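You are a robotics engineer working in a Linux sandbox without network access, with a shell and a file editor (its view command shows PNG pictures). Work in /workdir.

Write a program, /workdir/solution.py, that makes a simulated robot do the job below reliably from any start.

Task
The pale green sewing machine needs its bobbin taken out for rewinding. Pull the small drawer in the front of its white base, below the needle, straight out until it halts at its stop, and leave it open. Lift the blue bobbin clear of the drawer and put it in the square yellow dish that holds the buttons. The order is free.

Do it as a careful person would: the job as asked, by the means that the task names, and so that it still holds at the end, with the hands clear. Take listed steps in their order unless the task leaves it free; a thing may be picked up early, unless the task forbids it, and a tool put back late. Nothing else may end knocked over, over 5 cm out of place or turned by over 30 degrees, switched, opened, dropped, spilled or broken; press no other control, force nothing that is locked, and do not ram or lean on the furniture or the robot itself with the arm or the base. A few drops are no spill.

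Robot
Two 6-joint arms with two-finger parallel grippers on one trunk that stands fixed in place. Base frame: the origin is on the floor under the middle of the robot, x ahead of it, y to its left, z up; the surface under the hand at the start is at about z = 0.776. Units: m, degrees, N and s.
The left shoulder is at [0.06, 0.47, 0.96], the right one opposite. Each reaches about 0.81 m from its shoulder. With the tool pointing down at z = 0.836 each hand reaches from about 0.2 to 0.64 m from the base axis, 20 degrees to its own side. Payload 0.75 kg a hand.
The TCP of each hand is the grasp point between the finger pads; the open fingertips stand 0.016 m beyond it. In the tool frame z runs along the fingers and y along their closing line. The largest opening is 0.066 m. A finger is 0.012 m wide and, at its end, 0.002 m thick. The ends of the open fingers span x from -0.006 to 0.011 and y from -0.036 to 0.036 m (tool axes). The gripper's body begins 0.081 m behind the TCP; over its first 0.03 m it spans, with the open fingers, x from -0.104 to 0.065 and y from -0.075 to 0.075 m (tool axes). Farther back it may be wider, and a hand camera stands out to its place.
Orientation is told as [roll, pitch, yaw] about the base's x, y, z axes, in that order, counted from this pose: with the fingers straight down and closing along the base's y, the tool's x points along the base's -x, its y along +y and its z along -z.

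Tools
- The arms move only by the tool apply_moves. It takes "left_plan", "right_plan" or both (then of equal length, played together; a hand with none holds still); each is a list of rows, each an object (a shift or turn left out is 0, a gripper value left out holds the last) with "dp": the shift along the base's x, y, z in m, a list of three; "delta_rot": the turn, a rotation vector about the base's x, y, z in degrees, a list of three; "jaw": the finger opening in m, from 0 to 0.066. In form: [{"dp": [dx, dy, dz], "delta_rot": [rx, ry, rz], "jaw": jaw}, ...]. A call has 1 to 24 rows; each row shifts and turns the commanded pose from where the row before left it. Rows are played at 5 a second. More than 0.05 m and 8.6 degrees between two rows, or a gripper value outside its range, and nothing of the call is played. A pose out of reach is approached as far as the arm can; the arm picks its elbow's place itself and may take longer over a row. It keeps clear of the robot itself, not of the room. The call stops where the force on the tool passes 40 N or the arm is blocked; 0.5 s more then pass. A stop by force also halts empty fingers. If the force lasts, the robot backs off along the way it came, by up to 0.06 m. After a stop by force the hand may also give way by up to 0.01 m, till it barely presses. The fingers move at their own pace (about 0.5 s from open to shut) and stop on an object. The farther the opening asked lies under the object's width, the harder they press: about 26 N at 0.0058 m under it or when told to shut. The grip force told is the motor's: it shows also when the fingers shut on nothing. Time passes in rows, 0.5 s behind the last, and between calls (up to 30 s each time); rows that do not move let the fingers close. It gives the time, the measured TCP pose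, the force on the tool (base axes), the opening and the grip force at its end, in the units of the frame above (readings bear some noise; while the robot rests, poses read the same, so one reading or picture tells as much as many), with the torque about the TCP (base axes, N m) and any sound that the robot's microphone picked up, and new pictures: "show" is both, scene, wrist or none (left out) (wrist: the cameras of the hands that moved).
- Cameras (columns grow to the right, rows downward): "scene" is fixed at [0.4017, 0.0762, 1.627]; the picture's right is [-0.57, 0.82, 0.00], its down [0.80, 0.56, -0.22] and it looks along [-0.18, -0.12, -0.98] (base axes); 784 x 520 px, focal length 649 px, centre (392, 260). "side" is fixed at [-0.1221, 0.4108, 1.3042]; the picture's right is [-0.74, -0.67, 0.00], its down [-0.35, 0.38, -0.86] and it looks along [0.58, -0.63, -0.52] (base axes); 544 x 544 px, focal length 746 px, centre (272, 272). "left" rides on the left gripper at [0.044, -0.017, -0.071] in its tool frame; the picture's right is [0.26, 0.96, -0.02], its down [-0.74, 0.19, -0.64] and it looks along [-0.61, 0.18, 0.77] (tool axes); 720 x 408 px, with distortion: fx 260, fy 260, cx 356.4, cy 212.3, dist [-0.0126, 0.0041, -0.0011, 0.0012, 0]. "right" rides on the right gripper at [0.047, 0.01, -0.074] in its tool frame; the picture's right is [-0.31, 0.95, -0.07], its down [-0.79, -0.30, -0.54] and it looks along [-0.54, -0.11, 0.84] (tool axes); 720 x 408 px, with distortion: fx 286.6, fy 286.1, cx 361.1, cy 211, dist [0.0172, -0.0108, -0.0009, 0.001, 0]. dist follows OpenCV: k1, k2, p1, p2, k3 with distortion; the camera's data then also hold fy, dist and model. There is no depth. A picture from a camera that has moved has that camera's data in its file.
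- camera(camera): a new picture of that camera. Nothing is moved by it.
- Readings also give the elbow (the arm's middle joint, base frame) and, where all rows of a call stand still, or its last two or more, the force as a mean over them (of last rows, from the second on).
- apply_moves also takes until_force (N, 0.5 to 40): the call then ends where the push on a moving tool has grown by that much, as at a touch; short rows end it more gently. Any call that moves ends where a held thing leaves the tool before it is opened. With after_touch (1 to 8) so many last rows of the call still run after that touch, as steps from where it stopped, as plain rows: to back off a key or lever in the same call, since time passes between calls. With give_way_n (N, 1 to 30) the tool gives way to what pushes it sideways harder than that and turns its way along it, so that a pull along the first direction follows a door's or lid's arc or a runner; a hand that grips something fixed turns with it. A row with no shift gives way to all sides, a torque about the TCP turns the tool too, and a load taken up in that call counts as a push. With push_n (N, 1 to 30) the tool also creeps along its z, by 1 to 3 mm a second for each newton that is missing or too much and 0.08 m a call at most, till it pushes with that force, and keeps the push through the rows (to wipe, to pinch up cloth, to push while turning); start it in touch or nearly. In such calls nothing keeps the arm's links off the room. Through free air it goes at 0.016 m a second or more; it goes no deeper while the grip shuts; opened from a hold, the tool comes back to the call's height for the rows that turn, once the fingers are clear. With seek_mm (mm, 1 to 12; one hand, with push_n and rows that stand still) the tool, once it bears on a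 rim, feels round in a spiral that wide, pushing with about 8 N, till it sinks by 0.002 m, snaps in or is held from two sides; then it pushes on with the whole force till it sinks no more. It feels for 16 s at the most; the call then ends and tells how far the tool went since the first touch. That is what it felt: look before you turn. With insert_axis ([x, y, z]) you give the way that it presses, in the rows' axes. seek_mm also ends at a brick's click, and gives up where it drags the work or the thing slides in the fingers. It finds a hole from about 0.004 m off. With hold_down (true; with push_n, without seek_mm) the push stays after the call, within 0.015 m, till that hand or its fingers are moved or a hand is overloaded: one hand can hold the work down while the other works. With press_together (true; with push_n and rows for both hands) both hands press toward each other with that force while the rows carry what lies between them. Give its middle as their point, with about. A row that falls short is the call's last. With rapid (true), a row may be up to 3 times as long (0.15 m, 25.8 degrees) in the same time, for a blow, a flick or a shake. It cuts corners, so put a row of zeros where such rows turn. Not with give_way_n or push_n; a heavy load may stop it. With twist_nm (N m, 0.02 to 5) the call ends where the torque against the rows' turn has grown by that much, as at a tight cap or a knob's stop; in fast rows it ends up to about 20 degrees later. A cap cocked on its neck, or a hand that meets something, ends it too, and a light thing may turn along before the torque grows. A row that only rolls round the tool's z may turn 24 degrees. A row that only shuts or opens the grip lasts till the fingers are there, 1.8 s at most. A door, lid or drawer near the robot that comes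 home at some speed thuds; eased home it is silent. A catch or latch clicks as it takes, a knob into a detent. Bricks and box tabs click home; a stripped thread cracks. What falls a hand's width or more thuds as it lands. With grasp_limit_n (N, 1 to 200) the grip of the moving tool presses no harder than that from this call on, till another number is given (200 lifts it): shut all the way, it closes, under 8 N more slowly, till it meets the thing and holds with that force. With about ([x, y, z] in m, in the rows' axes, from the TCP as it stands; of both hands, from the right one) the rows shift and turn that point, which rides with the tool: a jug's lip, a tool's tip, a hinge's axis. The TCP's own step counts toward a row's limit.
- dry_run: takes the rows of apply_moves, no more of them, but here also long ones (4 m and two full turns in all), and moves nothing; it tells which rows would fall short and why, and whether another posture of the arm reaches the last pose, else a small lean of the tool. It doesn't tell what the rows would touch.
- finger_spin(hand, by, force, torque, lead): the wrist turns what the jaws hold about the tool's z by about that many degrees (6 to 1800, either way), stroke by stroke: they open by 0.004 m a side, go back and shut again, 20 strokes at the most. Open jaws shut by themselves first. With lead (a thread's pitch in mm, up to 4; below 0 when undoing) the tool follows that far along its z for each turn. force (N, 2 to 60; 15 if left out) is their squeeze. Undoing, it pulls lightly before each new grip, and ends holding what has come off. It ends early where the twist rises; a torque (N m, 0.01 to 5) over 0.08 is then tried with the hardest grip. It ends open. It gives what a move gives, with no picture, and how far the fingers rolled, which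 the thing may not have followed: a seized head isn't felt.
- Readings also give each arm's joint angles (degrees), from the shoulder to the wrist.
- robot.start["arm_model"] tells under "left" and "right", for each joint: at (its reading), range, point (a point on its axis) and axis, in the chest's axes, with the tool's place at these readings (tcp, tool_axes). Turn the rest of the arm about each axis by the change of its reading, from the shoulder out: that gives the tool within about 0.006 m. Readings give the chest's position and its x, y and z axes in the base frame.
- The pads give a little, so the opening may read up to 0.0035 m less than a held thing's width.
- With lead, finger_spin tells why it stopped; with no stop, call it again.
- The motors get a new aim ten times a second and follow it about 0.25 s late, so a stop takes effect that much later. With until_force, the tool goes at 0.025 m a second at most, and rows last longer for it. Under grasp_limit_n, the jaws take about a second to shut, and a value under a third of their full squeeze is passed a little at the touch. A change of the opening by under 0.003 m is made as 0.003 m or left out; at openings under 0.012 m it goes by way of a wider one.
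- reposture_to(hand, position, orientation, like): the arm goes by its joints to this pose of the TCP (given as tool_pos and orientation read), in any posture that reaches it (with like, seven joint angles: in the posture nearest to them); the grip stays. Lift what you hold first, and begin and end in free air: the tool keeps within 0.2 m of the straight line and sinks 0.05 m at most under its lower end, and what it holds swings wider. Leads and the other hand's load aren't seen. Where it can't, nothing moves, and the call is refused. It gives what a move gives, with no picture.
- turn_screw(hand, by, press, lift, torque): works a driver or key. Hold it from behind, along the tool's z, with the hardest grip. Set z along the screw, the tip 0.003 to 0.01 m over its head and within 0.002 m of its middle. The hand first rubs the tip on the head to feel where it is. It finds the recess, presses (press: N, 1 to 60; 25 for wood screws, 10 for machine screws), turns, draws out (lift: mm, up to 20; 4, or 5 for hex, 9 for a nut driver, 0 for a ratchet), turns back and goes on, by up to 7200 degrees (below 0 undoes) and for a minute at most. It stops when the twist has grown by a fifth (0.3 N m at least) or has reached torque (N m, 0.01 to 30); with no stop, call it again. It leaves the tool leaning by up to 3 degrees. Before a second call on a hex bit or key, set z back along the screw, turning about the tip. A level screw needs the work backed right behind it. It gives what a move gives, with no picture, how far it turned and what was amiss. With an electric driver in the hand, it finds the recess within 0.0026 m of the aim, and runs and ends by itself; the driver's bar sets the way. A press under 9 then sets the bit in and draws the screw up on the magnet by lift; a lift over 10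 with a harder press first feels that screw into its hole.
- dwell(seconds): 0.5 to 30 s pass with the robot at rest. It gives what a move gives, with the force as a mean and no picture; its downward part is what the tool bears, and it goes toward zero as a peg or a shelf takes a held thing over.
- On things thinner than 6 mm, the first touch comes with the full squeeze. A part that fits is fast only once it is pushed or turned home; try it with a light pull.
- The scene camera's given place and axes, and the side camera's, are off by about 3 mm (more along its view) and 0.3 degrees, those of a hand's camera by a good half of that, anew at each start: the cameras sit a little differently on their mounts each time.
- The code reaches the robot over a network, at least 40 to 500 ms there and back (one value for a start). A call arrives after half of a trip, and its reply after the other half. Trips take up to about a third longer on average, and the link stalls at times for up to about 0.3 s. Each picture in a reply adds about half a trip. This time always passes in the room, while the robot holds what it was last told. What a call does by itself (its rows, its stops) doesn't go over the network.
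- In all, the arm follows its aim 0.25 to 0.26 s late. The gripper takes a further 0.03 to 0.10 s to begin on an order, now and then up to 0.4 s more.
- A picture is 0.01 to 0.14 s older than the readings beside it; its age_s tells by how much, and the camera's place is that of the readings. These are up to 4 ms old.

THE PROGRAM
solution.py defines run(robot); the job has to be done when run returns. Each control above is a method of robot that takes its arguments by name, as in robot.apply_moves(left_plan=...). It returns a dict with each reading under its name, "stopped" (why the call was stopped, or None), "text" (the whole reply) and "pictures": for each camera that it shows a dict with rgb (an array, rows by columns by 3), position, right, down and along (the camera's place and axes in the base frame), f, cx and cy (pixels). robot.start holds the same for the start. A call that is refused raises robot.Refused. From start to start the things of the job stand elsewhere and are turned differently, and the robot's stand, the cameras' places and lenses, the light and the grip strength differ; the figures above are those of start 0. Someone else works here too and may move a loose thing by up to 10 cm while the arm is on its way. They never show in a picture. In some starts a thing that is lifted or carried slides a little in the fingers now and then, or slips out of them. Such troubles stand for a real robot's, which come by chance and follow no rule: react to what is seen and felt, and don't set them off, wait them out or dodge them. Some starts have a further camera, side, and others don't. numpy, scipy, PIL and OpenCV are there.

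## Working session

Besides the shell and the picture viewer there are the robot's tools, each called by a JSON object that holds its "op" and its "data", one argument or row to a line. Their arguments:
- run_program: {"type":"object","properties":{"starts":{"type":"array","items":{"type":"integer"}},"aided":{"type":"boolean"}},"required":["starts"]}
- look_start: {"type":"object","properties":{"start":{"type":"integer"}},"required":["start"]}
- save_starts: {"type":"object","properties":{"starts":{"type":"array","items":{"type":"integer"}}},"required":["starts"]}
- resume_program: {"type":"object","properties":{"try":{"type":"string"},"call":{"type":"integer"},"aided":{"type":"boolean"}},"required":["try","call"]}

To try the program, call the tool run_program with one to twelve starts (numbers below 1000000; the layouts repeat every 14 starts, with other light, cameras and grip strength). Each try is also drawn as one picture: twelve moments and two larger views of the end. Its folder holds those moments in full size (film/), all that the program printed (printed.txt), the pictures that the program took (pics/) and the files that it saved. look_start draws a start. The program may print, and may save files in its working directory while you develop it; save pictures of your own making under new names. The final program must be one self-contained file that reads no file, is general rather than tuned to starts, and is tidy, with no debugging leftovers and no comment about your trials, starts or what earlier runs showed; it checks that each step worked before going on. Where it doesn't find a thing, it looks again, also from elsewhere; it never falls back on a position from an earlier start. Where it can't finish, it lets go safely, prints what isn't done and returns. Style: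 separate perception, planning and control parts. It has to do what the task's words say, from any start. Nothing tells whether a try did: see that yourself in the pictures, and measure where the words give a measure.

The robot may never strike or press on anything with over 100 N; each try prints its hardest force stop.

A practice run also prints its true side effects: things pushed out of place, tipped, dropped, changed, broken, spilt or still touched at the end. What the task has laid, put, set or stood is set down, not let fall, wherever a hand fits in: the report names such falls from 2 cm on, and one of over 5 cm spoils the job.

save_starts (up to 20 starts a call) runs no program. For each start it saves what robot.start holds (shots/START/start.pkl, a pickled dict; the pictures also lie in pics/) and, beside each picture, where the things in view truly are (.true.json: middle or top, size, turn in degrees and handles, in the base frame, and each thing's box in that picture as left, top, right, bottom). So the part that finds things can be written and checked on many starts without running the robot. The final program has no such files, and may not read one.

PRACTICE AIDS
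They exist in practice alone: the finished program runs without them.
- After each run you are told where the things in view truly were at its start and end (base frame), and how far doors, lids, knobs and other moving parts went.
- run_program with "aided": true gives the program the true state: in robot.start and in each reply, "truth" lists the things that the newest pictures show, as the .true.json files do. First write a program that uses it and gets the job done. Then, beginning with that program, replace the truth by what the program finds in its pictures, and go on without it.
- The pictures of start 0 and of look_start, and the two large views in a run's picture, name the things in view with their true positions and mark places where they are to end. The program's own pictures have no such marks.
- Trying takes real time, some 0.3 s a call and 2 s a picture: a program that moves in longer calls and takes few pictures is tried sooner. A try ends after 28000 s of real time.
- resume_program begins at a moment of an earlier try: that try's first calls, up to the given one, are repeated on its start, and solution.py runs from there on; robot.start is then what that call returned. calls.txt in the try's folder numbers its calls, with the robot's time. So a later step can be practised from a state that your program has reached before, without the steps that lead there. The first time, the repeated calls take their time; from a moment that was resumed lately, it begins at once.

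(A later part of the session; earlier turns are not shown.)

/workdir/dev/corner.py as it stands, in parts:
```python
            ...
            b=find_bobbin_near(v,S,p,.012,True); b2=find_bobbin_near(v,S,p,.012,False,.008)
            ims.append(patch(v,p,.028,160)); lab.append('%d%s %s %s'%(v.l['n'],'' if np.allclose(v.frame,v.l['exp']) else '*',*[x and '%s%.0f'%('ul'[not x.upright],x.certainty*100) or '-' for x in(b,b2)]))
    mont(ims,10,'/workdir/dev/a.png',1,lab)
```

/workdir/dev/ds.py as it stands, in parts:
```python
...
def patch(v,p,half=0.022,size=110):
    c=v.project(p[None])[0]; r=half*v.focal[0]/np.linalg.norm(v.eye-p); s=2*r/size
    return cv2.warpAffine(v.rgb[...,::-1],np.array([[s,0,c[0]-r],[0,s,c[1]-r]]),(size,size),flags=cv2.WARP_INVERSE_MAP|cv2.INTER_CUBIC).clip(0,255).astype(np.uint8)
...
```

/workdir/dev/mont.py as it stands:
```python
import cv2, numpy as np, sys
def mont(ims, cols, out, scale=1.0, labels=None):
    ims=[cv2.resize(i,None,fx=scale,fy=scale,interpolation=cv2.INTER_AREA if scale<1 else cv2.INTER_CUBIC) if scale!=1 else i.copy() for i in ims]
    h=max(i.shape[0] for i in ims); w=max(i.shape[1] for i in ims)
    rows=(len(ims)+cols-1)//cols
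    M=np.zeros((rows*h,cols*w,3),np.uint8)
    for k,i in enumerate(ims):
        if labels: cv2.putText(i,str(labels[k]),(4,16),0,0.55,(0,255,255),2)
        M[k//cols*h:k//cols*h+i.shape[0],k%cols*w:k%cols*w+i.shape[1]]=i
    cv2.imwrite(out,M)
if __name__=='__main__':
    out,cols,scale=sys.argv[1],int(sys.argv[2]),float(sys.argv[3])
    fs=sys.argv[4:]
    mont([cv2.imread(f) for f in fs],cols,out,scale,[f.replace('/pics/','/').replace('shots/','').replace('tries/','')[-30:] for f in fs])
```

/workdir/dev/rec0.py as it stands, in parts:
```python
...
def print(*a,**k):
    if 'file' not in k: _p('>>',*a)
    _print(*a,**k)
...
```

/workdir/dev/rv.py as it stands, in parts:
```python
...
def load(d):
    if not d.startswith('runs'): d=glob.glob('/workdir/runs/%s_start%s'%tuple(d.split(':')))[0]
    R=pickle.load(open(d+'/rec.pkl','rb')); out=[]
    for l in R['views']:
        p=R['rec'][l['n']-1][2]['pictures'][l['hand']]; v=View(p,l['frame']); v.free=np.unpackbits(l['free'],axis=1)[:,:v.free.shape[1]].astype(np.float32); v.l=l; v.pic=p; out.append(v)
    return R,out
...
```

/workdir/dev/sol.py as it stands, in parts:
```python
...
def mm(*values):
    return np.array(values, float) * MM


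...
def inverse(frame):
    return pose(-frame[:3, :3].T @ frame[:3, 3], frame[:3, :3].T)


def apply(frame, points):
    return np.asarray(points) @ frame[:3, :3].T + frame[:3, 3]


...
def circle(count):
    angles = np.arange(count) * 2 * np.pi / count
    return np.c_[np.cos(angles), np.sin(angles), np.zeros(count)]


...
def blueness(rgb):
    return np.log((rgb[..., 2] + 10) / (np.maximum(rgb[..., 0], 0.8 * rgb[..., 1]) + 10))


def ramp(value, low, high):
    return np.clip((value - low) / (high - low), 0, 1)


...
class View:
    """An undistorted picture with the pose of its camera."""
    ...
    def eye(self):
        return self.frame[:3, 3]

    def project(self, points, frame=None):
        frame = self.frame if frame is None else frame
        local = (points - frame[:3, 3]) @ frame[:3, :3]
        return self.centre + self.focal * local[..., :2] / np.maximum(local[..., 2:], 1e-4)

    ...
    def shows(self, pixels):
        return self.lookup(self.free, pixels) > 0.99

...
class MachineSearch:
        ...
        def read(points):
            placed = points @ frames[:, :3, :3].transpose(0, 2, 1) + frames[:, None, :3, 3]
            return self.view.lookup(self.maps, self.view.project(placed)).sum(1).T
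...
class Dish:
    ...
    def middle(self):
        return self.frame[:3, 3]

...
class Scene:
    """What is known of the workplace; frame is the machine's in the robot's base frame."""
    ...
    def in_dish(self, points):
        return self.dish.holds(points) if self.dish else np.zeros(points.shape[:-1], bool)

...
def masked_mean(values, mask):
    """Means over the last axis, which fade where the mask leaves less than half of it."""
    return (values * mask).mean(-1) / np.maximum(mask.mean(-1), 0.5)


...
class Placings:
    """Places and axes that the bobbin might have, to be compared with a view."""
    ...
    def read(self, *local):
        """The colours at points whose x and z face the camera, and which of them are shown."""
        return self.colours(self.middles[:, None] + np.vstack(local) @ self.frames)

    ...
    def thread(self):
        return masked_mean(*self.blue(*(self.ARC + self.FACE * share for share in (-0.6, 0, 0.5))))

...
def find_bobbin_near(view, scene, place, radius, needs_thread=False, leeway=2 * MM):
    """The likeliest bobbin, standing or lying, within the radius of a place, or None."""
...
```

View /workdir/runs/024_start313/film.png

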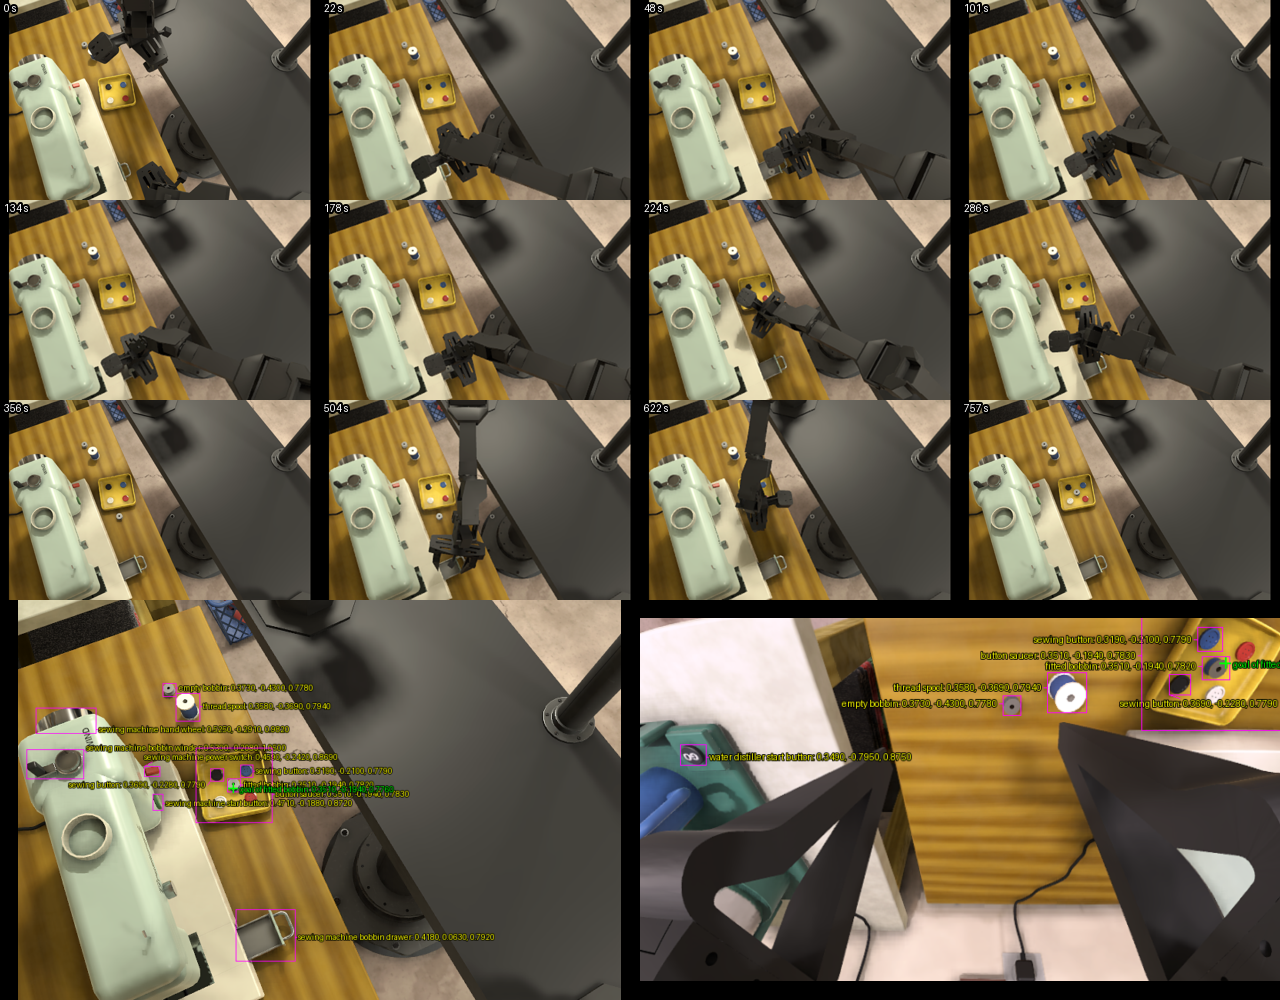

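```bash
cd /workdir/dev && cat src/40_bobbin.py; cat t_blue.py t_grey.py mk_blue.py rv.py
```

```text
# --------------------------------------------------------------------------------------
# Perception: the scene as a whole, and the bobbin in it
# --------------------------------------------------------------------------------------

@dataclass
class Scene:
    """What is known of the workplace; frame is the machine's in the robot's base frame."""
    frame: np.ndarray
    extension: float = 0.0
    dish: Dish = None

    def in_tray(self, points):
        low, high = drawn(TRAY, self.extension)[:, :2]
        return ((points[..., :2] > low) & (points[..., :2] < np.minimum(high, [0, 1]))).all(-1)

    def in_dish(self, points):
        return self.dish.holds(points) if self.dish else np.zeros(points.shape[:-1], bool)

    def floor(self, points):
        """The height of what a thing at these places rests on."""
        return np.select([self.in_tray(points), self.in_dish(points)],
                         [TRAY_INSIDE[0, 2], DISH_FLOOR], 0.0)

    def drawer(self):
        """The boxes that make up the drawer's front and walls."""
        return [drawn(box, self.extension) for box in [PLATE] + walls(TRAY, TRAY_INSIDE)]

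    def screens(self):
        """The boxes that block a view."""
        return MACHINE + self.drawer()

    def wall_distance(self, points):
        """How far the points are from the drawer's walls."""
        return np.min([box_distance(points, box) for box in self.drawer()], 0)

    def relief(self, points):
        """The height of whatever stands at these places."""
        solids = [(points, box) for box in [BASE, drawn(HANDLE, self.extension)] + self.drawer()]
        if self.dish:
            local = apply(inverse(self.dish.frame), points)
            solids += [(local, box) for box in self.dish.walls()]
        tops = [box[1, 2] * (box_distance(at[..., :2], box[:, :2]) < 0) for at, box in solids]
        return np.max([self.floor(points)] + tops, 0)


@dataclass
class Bobbin:
    middle: np.ndarray
    axis: np.ndarray
    certainty: float = 0.0

    @property
    def upright(self):
        return self.axis[2] > 0.5


def masked_mean(values, mask):
    """Means over the last axis, which fade where the mask leaves less than half of it."""
    return (values * mask).mean(-1) / np.maximum(mask.mean(-1), 0.5)


def filled_mean(values, mask, filling):
    """Means over the last axis, with the filling in place of what the mask leaves out."""
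    return np.where(mask, values, filling).mean(-1)


class Placings:
    """Places and axes that the bobbin might have, to be compared with a view."""

    FACE = UP * BOBBIN_HEIGHT / 2
    ARC = circle(20)[[-3, -2, -1, 0, 1, 2, 3]] * 8.8 * MM

    def __init__(self, view, scene, middles, axes):
        self.view, self.scene, self.middles = view, scene, middles
        sight = unit(view.eye - middles)
        self.facing = (sight * axes).sum(1)
        axes = axes * np.where(self.facing < 0, -1, 1)[:, None]
        sideways = unit(np.cross(axes, sight))
        self.frames = np.stack([np.cross(sideways, axes), sideways, axes], 1)

    def colours(self, points):
        colours, shown = self.view.colours(points)
        return colours, shown & ~hidden(self.view.eye, points, self.scene.screens())

    def read(self, *local):
        """The colours at points whose x and z face the camera, and which of them are shown."""
        return self.colours(self.middles[:, None] + np.vstack(local) @ self.frames)

    def blue(self, *local, least=0.1):
        """How blue the view is at those points, from 0 to 1, and which of them are shown."""
        colours, shown = self.read(*local)
        return ramp(blueness(colours), least, least + 0.25), shown

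    def thread(self):
        return masked_mean(*self.blue(*(self.ARC + self.FACE * share for share in (-0.6, 0, 0.5))))

    def clutter(self):
        """For placings on the bare table, the share of their surroundings that isn't wood."""
        behind = self.view.on_level(self.view.project(self.middles), 0)
        ring = behind[:, None] + circle(16) * 19 * MM
        colours, shown = self.colours(ring)
        shown &= ~hidden(self.view.eye, ring, [drawn(TRAY, self.scene.extension)])
        bare = ~self.scene.in_tray(self.middles) & ~self.scene.in_dish(self.middles)
        return bare * masked_mean(ramp(warmth(colours), 0.35, 0.2), shown)

    def lying_likeness(self):
        """Looks for a band of blue thread of just the bobbin's size."""
        beyond = [self.ARC[2:5] + self.FACE * end for end in (-1.05, 1.05)]
        ends = filled_mean(*self.blue(*beyond), 0.7)
        sides = filled_mean(*self.blue(grid([0], mm(-12, 12), mm(-3, 0, 3))), 0.3)
        return self.thread() - 1.5 * ends - sides - 1.8 * self.clutter() - 0.25

    def standing_likeness(self, needs_thread):
        """Looks for a bored grey flange, and for the thread if that must show or is asked for."""
        bore, bore_shown = self.read(circle(6) * 1.6 * MM + self.FACE)
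        collar, collar_shown = self.read(circle(16) * 4.2 * MM + self.FACE)
        flange, flange_shown = self.read(circle(12) * 7.8 * MM + self.FACE)
        depth = np.where(collar_shown, lightness(collar) - lightness(bore).mean(1)[:, None], 2)
        depth = depth.min(1) * bore_shown.all(1) * (collar_shown.mean(1) > 0.6)
        grey = masked_mean(ramp(np.abs(warmth(flange)), 0.5, 0.3), flange_shown)
        bored = grey * (0.15 + 0.85 * np.tanh(np.maximum(depth, 0) / 0.3))
        thread_pixels = (np.sqrt(1 - self.facing ** 2 + 1e-9) * BOBBIN_HEIGHT * self.view.focal[0]
                         / np.linalg.norm(self.view.eye - self.middles, axis=1))
        thread_weight = 1.0 if needs_thread else 0.6 * ramp(thread_pixels, 4, 12)
        around = [circle(12) * 13 * MM + self.FACE * 1.5, circle(4)[1::2] * 13 * MM,
                  self.ARC * 1.35 - self.FACE * 1.7]
        stray = filled_mean(*self.blue(*around, least=0.25), 0.0)
        return bored * (1 - thread_weight * ramp(self.thread(), 0.45, 0.05)) - 1.5 * stray


def centred_on_bore(view, bobbin):
    """The standing bobbin, moved to the middle of the dark spot on its flange."""
    offsets = grid(*[np.arange(-4.5, 4.6, 0.5) * MM] * 2, [BOBBIN_HEIGHT / 2])
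    radius = np.linalg.norm(offsets[:, :2], axis=1)
    offsets, collar = offsets[radius < 4.6 * MM], radius[radius < 4.6 * MM] > 3.8 * MM
    middle = bobbin.middle
    for _ in range(3):
        light = lightness(view.colours(middle + offsets)[0])
        weight = np.maximum(0.6 * np.median(light[collar]) + 0.4 * light.min() - light, 1e-9)
        middle = middle + np.average(offsets, 0, weight) * [1, 1, 0]
    return Bobbin(middle, UP, bobbin.certainty)


def find_bobbin_near(view, scene, place, radius, needs_thread=False, leeway=2 * MM):
    """The likeliest bobbin, standing or lying, within the radius of a place, or None."""
    def best(centre, offsets, axes):
        middles = np.repeat(centre * [1, 1, 0] + grid(offsets, offsets, [0]), len(axes), 0)
        axes = np.tile(axes, (len(offsets) ** 2, 1))
        upright = axes[0, 2] > 0
        middles[:, 2] = scene.floor(middles) + (BOBBIN_HEIGHT / 2 if upright else BOBBIN_RADIUS)
        placings = Placings(view, scene, middles, axes)
        likeness = (placings.standing_likeness(needs_thread) if upright
                    else placings.lying_likeness())
        cramped = (BOBBIN_RADIUS if upright else BOBBIN_HEIGHT / 2) - scene.wall_distance(middles)
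        likeness -= ramp(cramped, leeway, leeway + 3 * MM)
        top = likeness.argmax()
        as_good = ((likeness > likeness[top] - 0.03) & (axes @ axes[top] > 0.8)
                   & (np.linalg.norm(middles - middles[top], axis=1) < 4 * MM))
        return Bobbin(middles[as_good].mean(0), unit(axes[as_good].mean(0)), likeness[top])

    fine = np.arange(-2, 2.1, 0.5) * MM
    standing = best(place, np.arange(-radius, radius, 1.2 * MM), UP[None])
    standing = centred_on_bore(view, best(standing.middle, fine, UP[None]))
    lying = best(place, np.arange(-radius, radius, 2.5 * MM), circle(16)[:8])
    lying = best(lying.middle, fine, [turn(UP * a * DEG) @ lying.axis for a in range(-18, 19, 4)])
    found = surest([standing, lying])
    return found if found.certainty > 0.35 else None


def patches(view, mask, smallest):
    """The places in the work area where the mask has a whole patch of up to the bobbin's size."""
    unshown = np.pad(view.free[1:-1, 1:-1], 1) < 0.99
    _, _, stats, centres = cv2.connectedComponentsWithStats(np.uint8(mask | unshown))
    places = view.on_level(centres[1:], BOBBIN_HEIGHT / 2)
    sizes = np.sqrt(stats[1:, cv2.CC_STAT_AREA]) * np.linalg.norm(view.eye - places, axis=1)
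    return [place for place, size in zip(places, sizes / view.focal[0])
            if smallest < size < 26 * MM and box_distance(place[:2], WORK_AREA) < 0]


def suspect_bobbins(view, scene):
    """What may be the bobbin among the blue and grey patches, the nearest to the drawer first."""
    found = [find_bobbin_near(view, scene, place, 14 * MM, needs_thread=True)
             for place in patches(view, blueness(view.rgb) > 0.3, 3 * MM)]
    found += [find_bobbin_near(view, scene, place, 14 * MM)
              for place in patches(view, warmth(view.rgb) < 0.3, 10 * MM)]
    return sorted(filter(None, found), key=lambda bobbin: np.linalg.norm(bobbin.middle))
from ds import *
R=[]
for v,S,o in blues():
    b=find_bobbin_near(v,S,o['p'],.012,True)
    if b: R.append((b.upright,b.certainty,patch(v,b.middle,.018,60),o['name']))
R.sort(key=lambda r:(r[0],-r[1])); print(len(R))
mont([r[2] for r in R],20,'/workdir/dev/a.png',1,['%s%.2f'%('LS'[int(r[0])],r[1]) for r in R])
from rv import *; from ds import patch
import os; os.chdir('/workdir')
O=[]
for d in sorted(glob.glob('/workdir/runs/0[12]*_start*/rec.pkl')):
    d=d[9:-8]
    try: R,V=load(d); iM=inverse(R['M'])
    except Exception as e: continue
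    for v in V:
        l=v.l
        if l['hand'][0] not in 'lr': continue
        p=mm(-40,-495,6) if not d.endswith('start12') else mm(-38,-497,6)
        if not(v.shows(v.project(p[None]))[0] and np.linalg.norm(v.eye-p)<.3): continue
        S=Scene(R['M'],l['e'],None)
        b=find_bobbin_near(v,S,p,.035,False); b2=find_bobbin_near(v,S,p,.035,True)
        q=b.middle if b else p
        th=Placings(v,S,q[None],UP[None]).thread()[0]
        O.append((patch(v,q,.03,100),'%s %s t%.2f'%(b and '%.0f'%(b.certainty*100),b2 and '%.0f'%(b2.certainty*100) or '-',th)))
    del R,V
print(len(O)); mont([o[0] for o in O][:70],14,'/workdir/dev/a.png',1,[o[1] for o in O][:70])
"""crops round all blue patches (and the true bobbin outside the tray) -> dev/blue.pkl"""
import sys,glob,pickle; sys.path.insert(0,'/workdir/dev')
from rv import *
out=[]
for d in sorted(glob.glob('/workdir/runs/0[1-9]*_start*/rec.pkl')):
    d=d[9:-8]
    try: R,V=load(d)
    except Exception: continue
    seen=[]
    for v in V:
        l=v.l
        if l['hand'][0] not in 'lr' or not l['dish'] or l['jaw']<.022: continue
        if any(np.abs(v.eye-e).max()<.012 for e in seen): continue
        seen.append(v.eye)
        _,_,st,ce=cv2.connectedComponentsWithStats(np.uint8((blueness(v.rgb)>.3)&(v.free>.99)))
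        P=v.on_level(ce[1:],.008); D=np.linalg.norm(v.eye-P,axis=1); sz=np.sqrt(st[1:,4])*D/v.focal[0]
        k=(sz>.004)&(sz<.03)&(D<.27)&(box_distance(P[:,:2],mm((-62,-30),(10,30)))>0)&(box_distance(P[:,:2],WORK_AREA)<0)
        if not k.any(): continue
        dish=find_dish(v,Dish(*l['dish'])) or Dish(*l['dish'])
        for c,p,dist in zip(ce[1:][k],P[k],D[k]):
            r=int(.05*v.focal[0]/dist*1.4); x0,y0=max(int(c[0])-r,0),max(int(c[1])-r,0); sl=np.s_[y0:int(c[1])+r,x0:int(c[0])+r]
            out.append(dict(name='%s:%s %d'%(d[6:8],d.split('start')[1],l['n']),rgb=np.float16(v.rgb[sl]),free=v.free[sl]>.99,centre=v.centre-[x0,y0],focal=v.focal,frame=v.frame,p=p,e=l['e'],dish=(dish.frame,dish.side)))
pickle.dump(out,open('/workdir/dev/blue.pkl','wb')); print(len(out))
"""rv.py RUNDIR [n...] : montage of the run's pictures with overlays"""
import pickle,sys,cv2,glob
sys.path.insert(0,'/workdir/dev')
from mont import mont
from sol import *
from ov3 import dots,wire,crop
def load(d):
    if not d.startswith('runs'): d=glob.glob('/workdir/runs/%s_start%s'%tuple(d.split(':')))[0]
    R=pickle.load(open(d+'/rec.pkl','rb')); out=[]
    for l in R['views']:
        p=R['rec'][l['n']-1][2]['pictures'][l['hand']]; v=View(p,l['frame']); v.free=np.unpackbits(l['free'],axis=1)[:,:v.free.shape[1]].astype(np.float32); v.l=l; v.pic=p; out.append(v)
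    return R,out
if __name__=='__main__':
    ims=[];lab=[]
    for a in sys.argv[2:]:
        d,*ns=a.split(','); R,V=load(d)
        for v in V:
            l=v.l
            if ns and str(l['n']) not in ns: continue
            im=(255*(v.rgb[...,::-1]/255)**.85).astype(np.uint8).copy()
            cv2.drawContours(im,cv2.findContours(np.uint8(v.free<.5),cv2.RETR_LIST,cv2.CHAIN_APPROX_SIMPLE)[0],-1,(255,0,255),1)
            if l['hand'][0] in 'lr': dots(im,v.project(machine_outline(v.eye,l['e']).points),(0,0,255),.8)
            ims.append(cv2.resize(im,None,fx=408/im.shape[0],fy=408/im.shape[0],interpolation=cv2.INTER_AREA)); lab.append('%s %d'%(d,l['n']))
    sc=float(sys.argv[1]); mont(ims,int(2.5/sc),'/workdir/dev/a.png',sc,lab)
```

```bash
cd /workdir/dev && cat ds.py | head -40; cat > mk_thr.py <<'E'
"""crops of the true bobbin on the table / in dish and of the empty bobbin -> dev/thr.pkl"""
import sys,glob,pickle,os; sys.path.insert(0,'/workdir/dev'); os.chdir('/workdir')
from rv import *
out=[]
for d in sorted(glob.glob('/workdir/runs/0[1-9]*_start*/rec.pkl')):
    d=d[9:-8]
    try: R,V=load(d)
    except Exception: continue
    seen=[]
    for v in V:
        l=v.l
        if l['hand'][0] not in 'lr' or l['jaw']<.05: continue
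        if any(np.abs(v.eye-e).max()<.012 for e in seen): continue
        seen.append(v.eye)
        C=[('empty',mm(-40,-495,6))]
        t=l['truth'].get('fitted bobbin')
        if t and R['M'] is not None:
            p=apply(inverse(R['M']),t['centre'])
            if p[2]<.012 and not 20<(t.get('tilt') or 0)<160: C.append(('real',p))
        for kind,p in C:
            dist=np.linalg.norm(v.eye-p); c=v.project(p[None])[0]
            if not(v.shows(c[None])[0] and dist<.3): continue
            r=int(.06*v.focal[0]/dist*1.4); x0,y0=max(int(c[0])-r,0),max(int(c[1])-r,0); sl=np.s_[y0:int(c[1])+r,x0:int(c[0])+r]
            out.append(dict(kind=kind,name='%s:%s %d'%(d[6:8],d.split('start')[1],l['n']),rgb=np.float16(v.rgb[sl]),free=v.free[sl]>.99,centre=v.centre-[x0,y0],focal=v.focal,frame=v.frame,p=p,e=l['e'],dish=l['dish']))
pickle.dump(out,open('/workdir/dev/thr.pkl','wb')); print(len(out),sum(o['kind']=='real' for o in out))
E
python mk_thr.py
```

```text
import sys,pickle; sys.path.insert(0,'/workdir/dev')
from sol import *
from mont import mont
def items(hands='lr',first='000'):
    for o in pickle.load(open('/workdir/dev/set.pkl','rb')):
        if o['hand'][0] not in hands or o['run'][5:8]<first: continue
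        v=View(o['pic'],o['frame']); v.free=np.unpackbits(o['free'],axis=1)[:,:v.free.shape[1]].astype(np.float32)
        T=o['T']; iM=inverse(o['M']); d=T['button saucer']
        o['bob']=apply(iM,T['fitted bobbin']['centre']); o['tilt']=T['fitted bobbin'].get('tilt'); o['dishc']=apply(iM,d['centre'])*[1,1,0]
        o['ext']=T['sewing machine bobbin drawer']['now']; o['name']='%s:%s %d'%(o['run'][5:8],o['run'].split('start')[1],o['n'])
        o['scene']=Scene(o['M'],o['ext'],o['dish'] and Dish(*o['dish']))
        yield v,o
def patch(v,p,half=0.022,size=110):
    c=v.project(p[None])[0]; r=half*v.focal[0]/np.linalg.norm(v.eye-p); s=2*r/size
    return cv2.warpAffine(v.rgb[...,::-1],np.array([[s,0,c[0]-r],[0,s,c[1]-r]]),(size,size),flags=cv2.WARP_INVERSE_MAP|cv2.INTER_CUBIC).clip(0,255).astype(np.uint8)
def blues():
    for o in pickle.load(open('/workdir/dev/blue.pkl','rb')):
        v=View.__new__(View); v.rgb=np.float32(o['rgb']); v.free=np.float32(o['free']); v.centre,v.focal,v.frame=o['centre'],o['focal'],o['frame']
        yield v,Scene(np.eye(4),o['e'],Dish(*o['dish'])),o
144 117
```

```bash
cd /workdir/dev && cat > t_thr.py <<'E'
from ds import *
def thr():
    for o in pickle.load(open('/workdir/dev/thr.pkl','rb')):
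        v=View.__new__(View); v.rgb=np.float32(o['rgb']); v.free=np.float32(o['free']); v.centre,v.focal,v.frame=o['centre'],o['focal'],o['frame']
        yield v,Scene(np.eye(4),o['e'],o['dish'] and Dish(*o['dish'])),o
if __name__=='__main__':
    O=[]
    for v,S,o in thr():
        if o['kind']=='real' and S.in_dish(o['p']): continue
        b=find_bobbin_near(v,S,o['p'],.035,False); b2=find_bobbin_near(v,S,o['p'],.035,True)
        q=b.middle if b else o['p']
        O.append((o['kind'],patch(v,q,.02,110),'%s %s %s'%(o['name'].split(':')[1].split()[0],b and '%.0f'%(b.certainty*100) or '-',b2 and '%.0f'%(b2.certainty*100) or '-')))
    O.sort(key=lambda o:o[0]); print(len(O),sum(o[0]=='empty' for o in O))
    mont([o[1] for o in O],14,'/workdir/dev/a.png',1,[o[2] for o in O])
E
python t_thr.py
```

```text
88 27
```

View /workdir/dev/a.png

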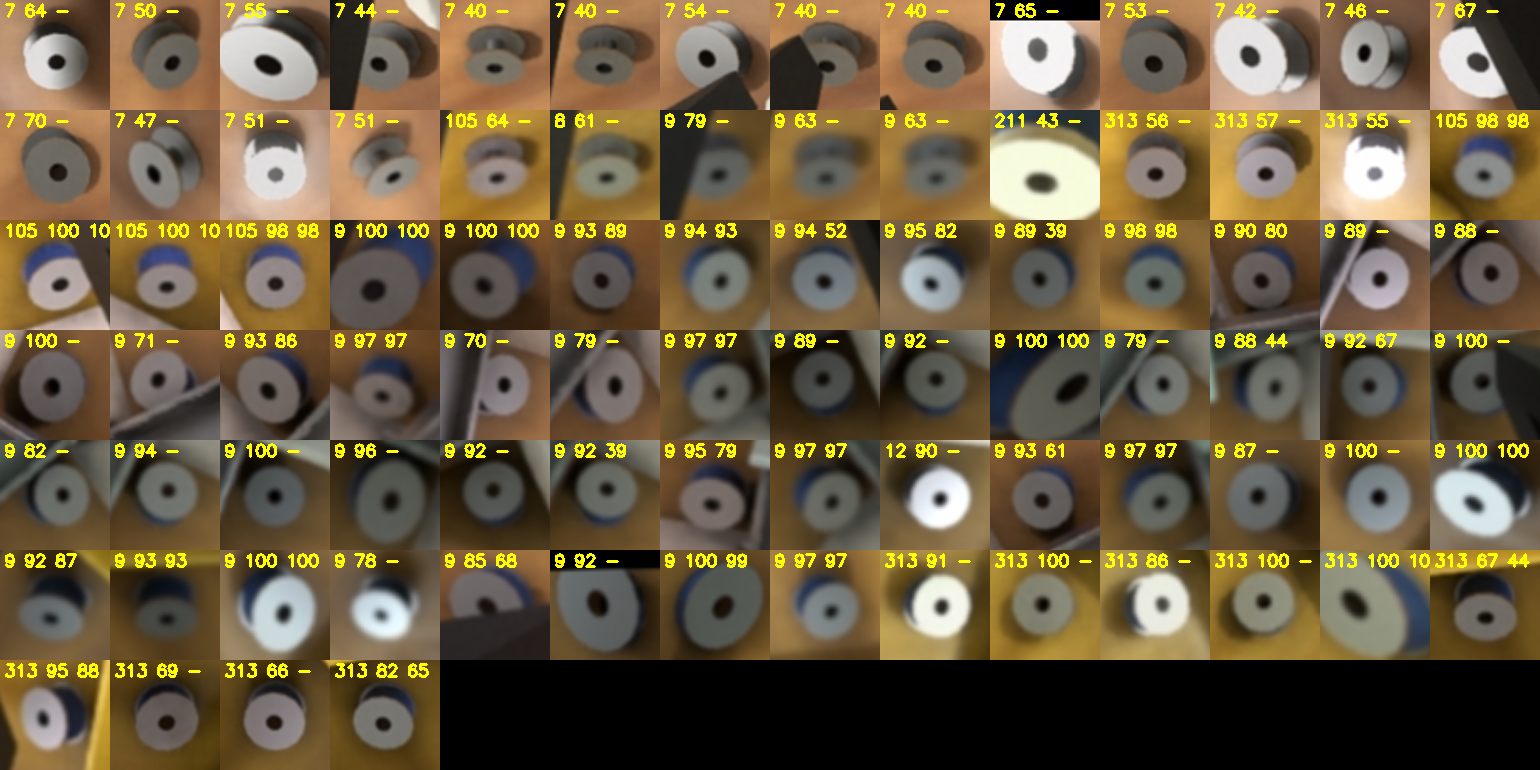

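```bash
cd /workdir/dev && cat > tmp.py <<'E'
from t_thr import *
rows=[]
for v,S,o in thr():
    if o['kind']=='real' and S.in_dish(o['p']): continue
    b=find_bobbin_near(v,S,o['p'],.035,False)
    if not b or not b.upright: continue
    P=Placings(v,S,b.middle[None],UP[None])
    c,sh=P.read(*(P.ARC + P.FACE * s for s in (-0.6, 0, 0.5))); f,fs=P.read(circle(12)*7*MM+P.FACE)
    fb=np.median(blueness(f)); bl=blueness(c)[0]
    rows.append((o['kind'],o['name'],np.degrees(np.arccos(abs(P.facing[0]))),fb,np.median(bl),np.percentile(bl,75),P.thread()[0],masked_mean(ramp(bl-min(fb,0),.1,.35),sh[0]),masked_mean(ramp(bl-fb,.1,.35),sh[0])))
for r in sorted(rows,key=lambda r:(r[0],r[2])): print('%-6s %-13s sl%3.0f fl%5.2f med%5.2f p75%5.2f | %.2f %.2f %.2f'%r)
E
python tmp.py
```

```text
empty  11:7 429      sl 20 fl-0.11 med-0.14 p75-0.11 | 0.00 0.00 0.00
empty  11:7 333      sl 23 fl-0.01 med-0.17 p75-0.16 | 0.00 0.00 0.00
empty  11:7 290      sl 24 fl-0.01 med-0.03 p75-0.01 | 0.00 0.00 0.00
empty  11:7 166      sl 24 fl-0.02 med-0.06 p75-0.04 | 0.00 0.00 0.00
empty  11:7 299      sl 26 fl-0.12 med-0.17 p75-0.10 | 0.00 0.00 0.00
empty  11:7 262      sl 29 fl-0.04 med-0.10 p75-0.07 | 0.00 0.00 0.00
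empty  25:313 137    sl 30 fl-0.00 med 0.00 p75 0.01 | 0.00 0.00 0.00
empty  25:313 135    sl 31 fl-0.02 med-0.09 p75-0.04 | 0.00 0.00 0.00
empty  11:7 175      sl 32 fl-0.02 med-0.10 p75-0.05 | 0.00 0.00 0.00
empty  25:313 132    sl 32 fl-0.12 med-0.19 p75-0.11 | 0.00 0.00 0.00
empty  11:7 525      sl 32 fl-0.01 med-0.04 p75-0.03 | 0.00 0.00 0.00
empty  20:9 186      sl 36 fl-0.03 med-0.05 p75-0.04 | 0.00 0.00 0.00
empty  11:7 285      sl 37 fl-0.15 med-0.14 p75-0.08 | 0.00 0.00 0.00
empty  11:7 222      sl 37 fl-0.10 med-0.16 p75-0.08 | 0.00 0.00 0.00
empty  11:7 172      sl 37 fl-0.12 med-0.18 p75-0.08 | 0.00 0.00 0.00
empty  11:7 304      sl 40 fl-0.01 med-0.10 p75-0.08 | 0.00 0.00 0.00
empty  11:7 331      sl 41 fl-0.03 med-0.05 p75-0.03 | 0.00 0.00 0.00
empty  11:7 271      sl 44 fl-0.17 med-0.16 p75-0.10 | 0.00 0.00 0.00
empty  20:8 122      sl 47 fl-0.14 med-0.17 p75-0.12 | 0.00 0.00 0.00
empty  21:9 136      sl 49 fl-0.09 med-0.08 p75-0.02 | 0.00 0.02 0.02
empty  20:9 351      sl 49 fl-0.08 med-0.08 p75-0.03 | 0.00 0.01 0.01
empty  15:105 153    sl 49 fl-0.13 med-0.17 p75-0.15 | 0.00 0.00 0.00
empty  11:7 521      sl 50 fl-0.05 med-0.09 p75-0.04 | 0.00 0.00 0.00
empty  11:7 257      sl 51 fl-0.16 med-0.17 p75-0.10 | 0.00 0.00 0.00
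empty  11:7 231      sl 52 fl-0.16 med-0.14 p75-0.12 | 0.00 0.00 0.00
empty  23:211 71     sl 56 fl-0.10 med-0.11 p75-0.11 | 0.00 0.00 0.00
empty  11:7 527      sl 56 fl-0.10 med-0.13 p75-0.12 | 0.00 0.00 0.00
real   20:9 304      sl  5 fl 0.06 med 0.03 p75 0.03 | 0.00 0.00 0.00
real   25:313 88     sl  9 fl-0.13 med-0.18 p75-0.16 | 0.00 0.00 0.00
real   20:9 102      sl  9 fl-0.06 med-0.07 p75-0.06 | 0.00 0.00 0.00
real   21:9 91       sl 11 fl 0.10 med 0.07 p75 0.08 | 0.00 0.00 0.00
real   25:313 99     sl 13 fl-0.13 med-0.15 p75-0.13 | 0.00 0.00 0.00
real   20:9 295      sl 13 fl-0.01 med-0.03 p75 0.03 | 0.00 0.00 0.00
real   21:9 218      sl 16 fl 0.03 med 0.02 p75 0.03 | 0.00 0.00 0.00
real   20:9 301      sl 20 fl-0.02 med 0.04 p75 0.09 | 0.05 0.08 0.08
real   20:9 86       sl 20 fl 0.01 med-0.01 p75 0.00 | 0.00 0.00 0.00
real   20:9 327      sl 20 fl-0.02 med 0.04 p75 0.10 | 0.05 0.08 0.08
real   21:9 220      sl 20 fl-0.01 med 0.06 p75 0.25 | 0.30 0.32 0.32
real   20:9 88       sl 21 fl-0.10 med-0.09 p75-0.04 | 0.01 0.04 0.04
real   21:12 65      sl 21 fl 0.05 med 0.05 p75 0.05 | 0.00 0.00 0.00
real   21:9 66       sl 22 fl-0.06 med 0.04 p75 0.21 | 0.25 0.32 0.32
real   19:9 100      sl 22 fl 0.09 med 0.12 p75 0.20 | 0.23 0.23 0.08
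real   20:9 199      sl 22 fl-0.05 med 0.05 p75 0.18 | 0.14 0.21 0.21
real   25:313 83     sl 23 fl-0.04 med-0.02 p75 0.00 | 0.01 0.03 0.03
real   20:9 334      sl 23 fl-0.03 med 0.06 p75 0.20 | 0.18 0.22 0.22
real   20:9 321      sl 23 fl-0.04 med 0.00 p75 0.06 | 0.03 0.06 0.06
real   20:9 237      sl 23 fl 0.02 med 0.11 p75 0.22 | 0.26 0.26 0.22
real   21:9 84       sl 24 fl 0.04 med 0.03 p75 0.05 | 0.01 0.01 0.00
real   19:9 83       sl 24 fl-0.07 med 0.13 p75 0.29 | 0.36 0.47 0.47
real   20:9 192      sl 25 fl-0.02 med 0.07 p75 0.19 | 0.17 0.21 0.21
real   20:9 59       sl 25 fl-0.09 med 0.05 p75 0.29 | 0.32 0.43 0.43
real   25:313 90     sl 25 fl-0.04 med-0.03 p75 0.00 | 0.00 0.01 0.01
real   25:313 172    sl 25 fl-0.05 med-0.07 p75-0.03 | 0.00 0.01 0.01
real   19:9 106      sl 26 fl 0.01 med 0.08 p75 0.20 | 0.21 0.21 0.18
real   21:9 124      sl 26 fl-0.07 med 0.03 p75 0.17 | 0.32 0.40 0.40
real   25:313 170    sl 26 fl-0.12 med-0.09 p75 0.13 | 0.08 0.21 0.21
real   20:9 299      sl 26 fl-0.02 med-0.02 p75 0.05 | 0.04 0.05 0.05
real   20:9 221      sl 29 fl-0.00 med 0.01 p75 0.06 | 0.02 0.03 0.03
real   19:9 88       sl 29 fl-0.00 med 0.17 p75 0.34 | 0.47 0.47 0.47
real   16:105 121    sl 30 fl-0.07 med 0.25 p75 0.46 | 0.55 0.59 0.59
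real   20:9 110      sl 31 fl-0.12 med 0.03 p75 0.34 | 0.38 0.45 0.45
real   19:9 109      sl 31 fl 0.03 med 0.33 p75 0.47 | 0.65 0.65 0.58
real   21:9 71       sl 31 fl-0.02 med 0.17 p75 0.35 | 0.49 0.52 0.52
real   21:9 235      sl 31 fl 0.05 med 0.22 p75 0.37 | 0.53 0.53 0.41
real   20:9 165      sl 32 fl-0.10 med-0.07 p75-0.02 | 0.04 0.15 0.15
real   20:9 162      sl 32 fl-0.04 med-0.06 p75-0.04 | 0.00 0.00 0.00
real   20:9 107      sl 32 fl-0.08 med-0.07 p75-0.05 | 0.01 0.06 0.06
real   25:313 175    sl 33 fl-0.05 med-0.02 p75 0.24 | 0.25 0.31 0.31
real   20:9 183      sl 33 fl-0.06 med 0.16 p75 0.39 | 0.46 0.55 0.55
real   21:9 107      sl 34 fl 0.10 med 0.22 p75 0.43 | 0.53 0.53 0.40
real   19:9 103      sl 34 fl 0.10 med 0.13 p75 0.27 | 0.36 0.36 0.19
real   20:9 348      sl 34 fl-0.05 med 0.16 p75 0.39 | 0.45 0.54 0.54
real   20:9 227      sl 35 fl-0.04 med 0.02 p75 0.19 | 0.22 0.29 0.29
real   20:9 339      sl 36 fl-0.13 med 0.03 p75 0.34 | 0.38 0.49 0.49
real   16:105 115    sl 37 fl-0.09 med 0.51 p75 0.62 | 0.67 0.75 0.75
real   19:9 72       sl 38 fl-0.10 med 0.47 p75 0.60 | 0.64 0.67 0.67
real   25:313 115    sl 38 fl-0.13 med 0.34 p75 0.44 | 0.59 0.67 0.67
real   16:105 96     sl 39 fl 0.01 med 0.44 p75 0.59 | 0.73 0.73 0.72
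real   21:9 111      sl 42 fl 0.10 med 0.12 p75 0.17 | 0.17 0.17 0.02
real   21:9 97       sl 42 fl 0.08 med 0.21 p75 0.32 | 0.48 0.48 0.28
real   19:9 80       sl 43 fl-0.11 med 0.46 p75 0.54 | 0.65 0.75 0.75
real   25:313 148    sl 44 fl-0.10 med-0.09 p75 0.18 | 0.22 0.27 0.27
real   16:105 118    sl 44 fl-0.09 med 0.53 p75 0.63 | 0.74 0.84 0.84
real   20:9 112      sl 45 fl-0.15 med 0.27 p75 0.42 | 0.53 0.72 0.72
real   20:9 212      sl 46 fl-0.09 med 0.51 p75 0.57 | 0.71 0.76 0.76
real   25:313 163    sl 49 fl-0.01 med 0.19 p75 0.30 | 0.41 0.42 0.42
real   21:9 99       sl 51 fl 0.06 med 0.19 p75 0.26 | 0.39 0.39 0.25
real   21:9 102      sl 52 fl-0.06 med 0.23 p75 0.33 | 0.45 0.53 0.53
```

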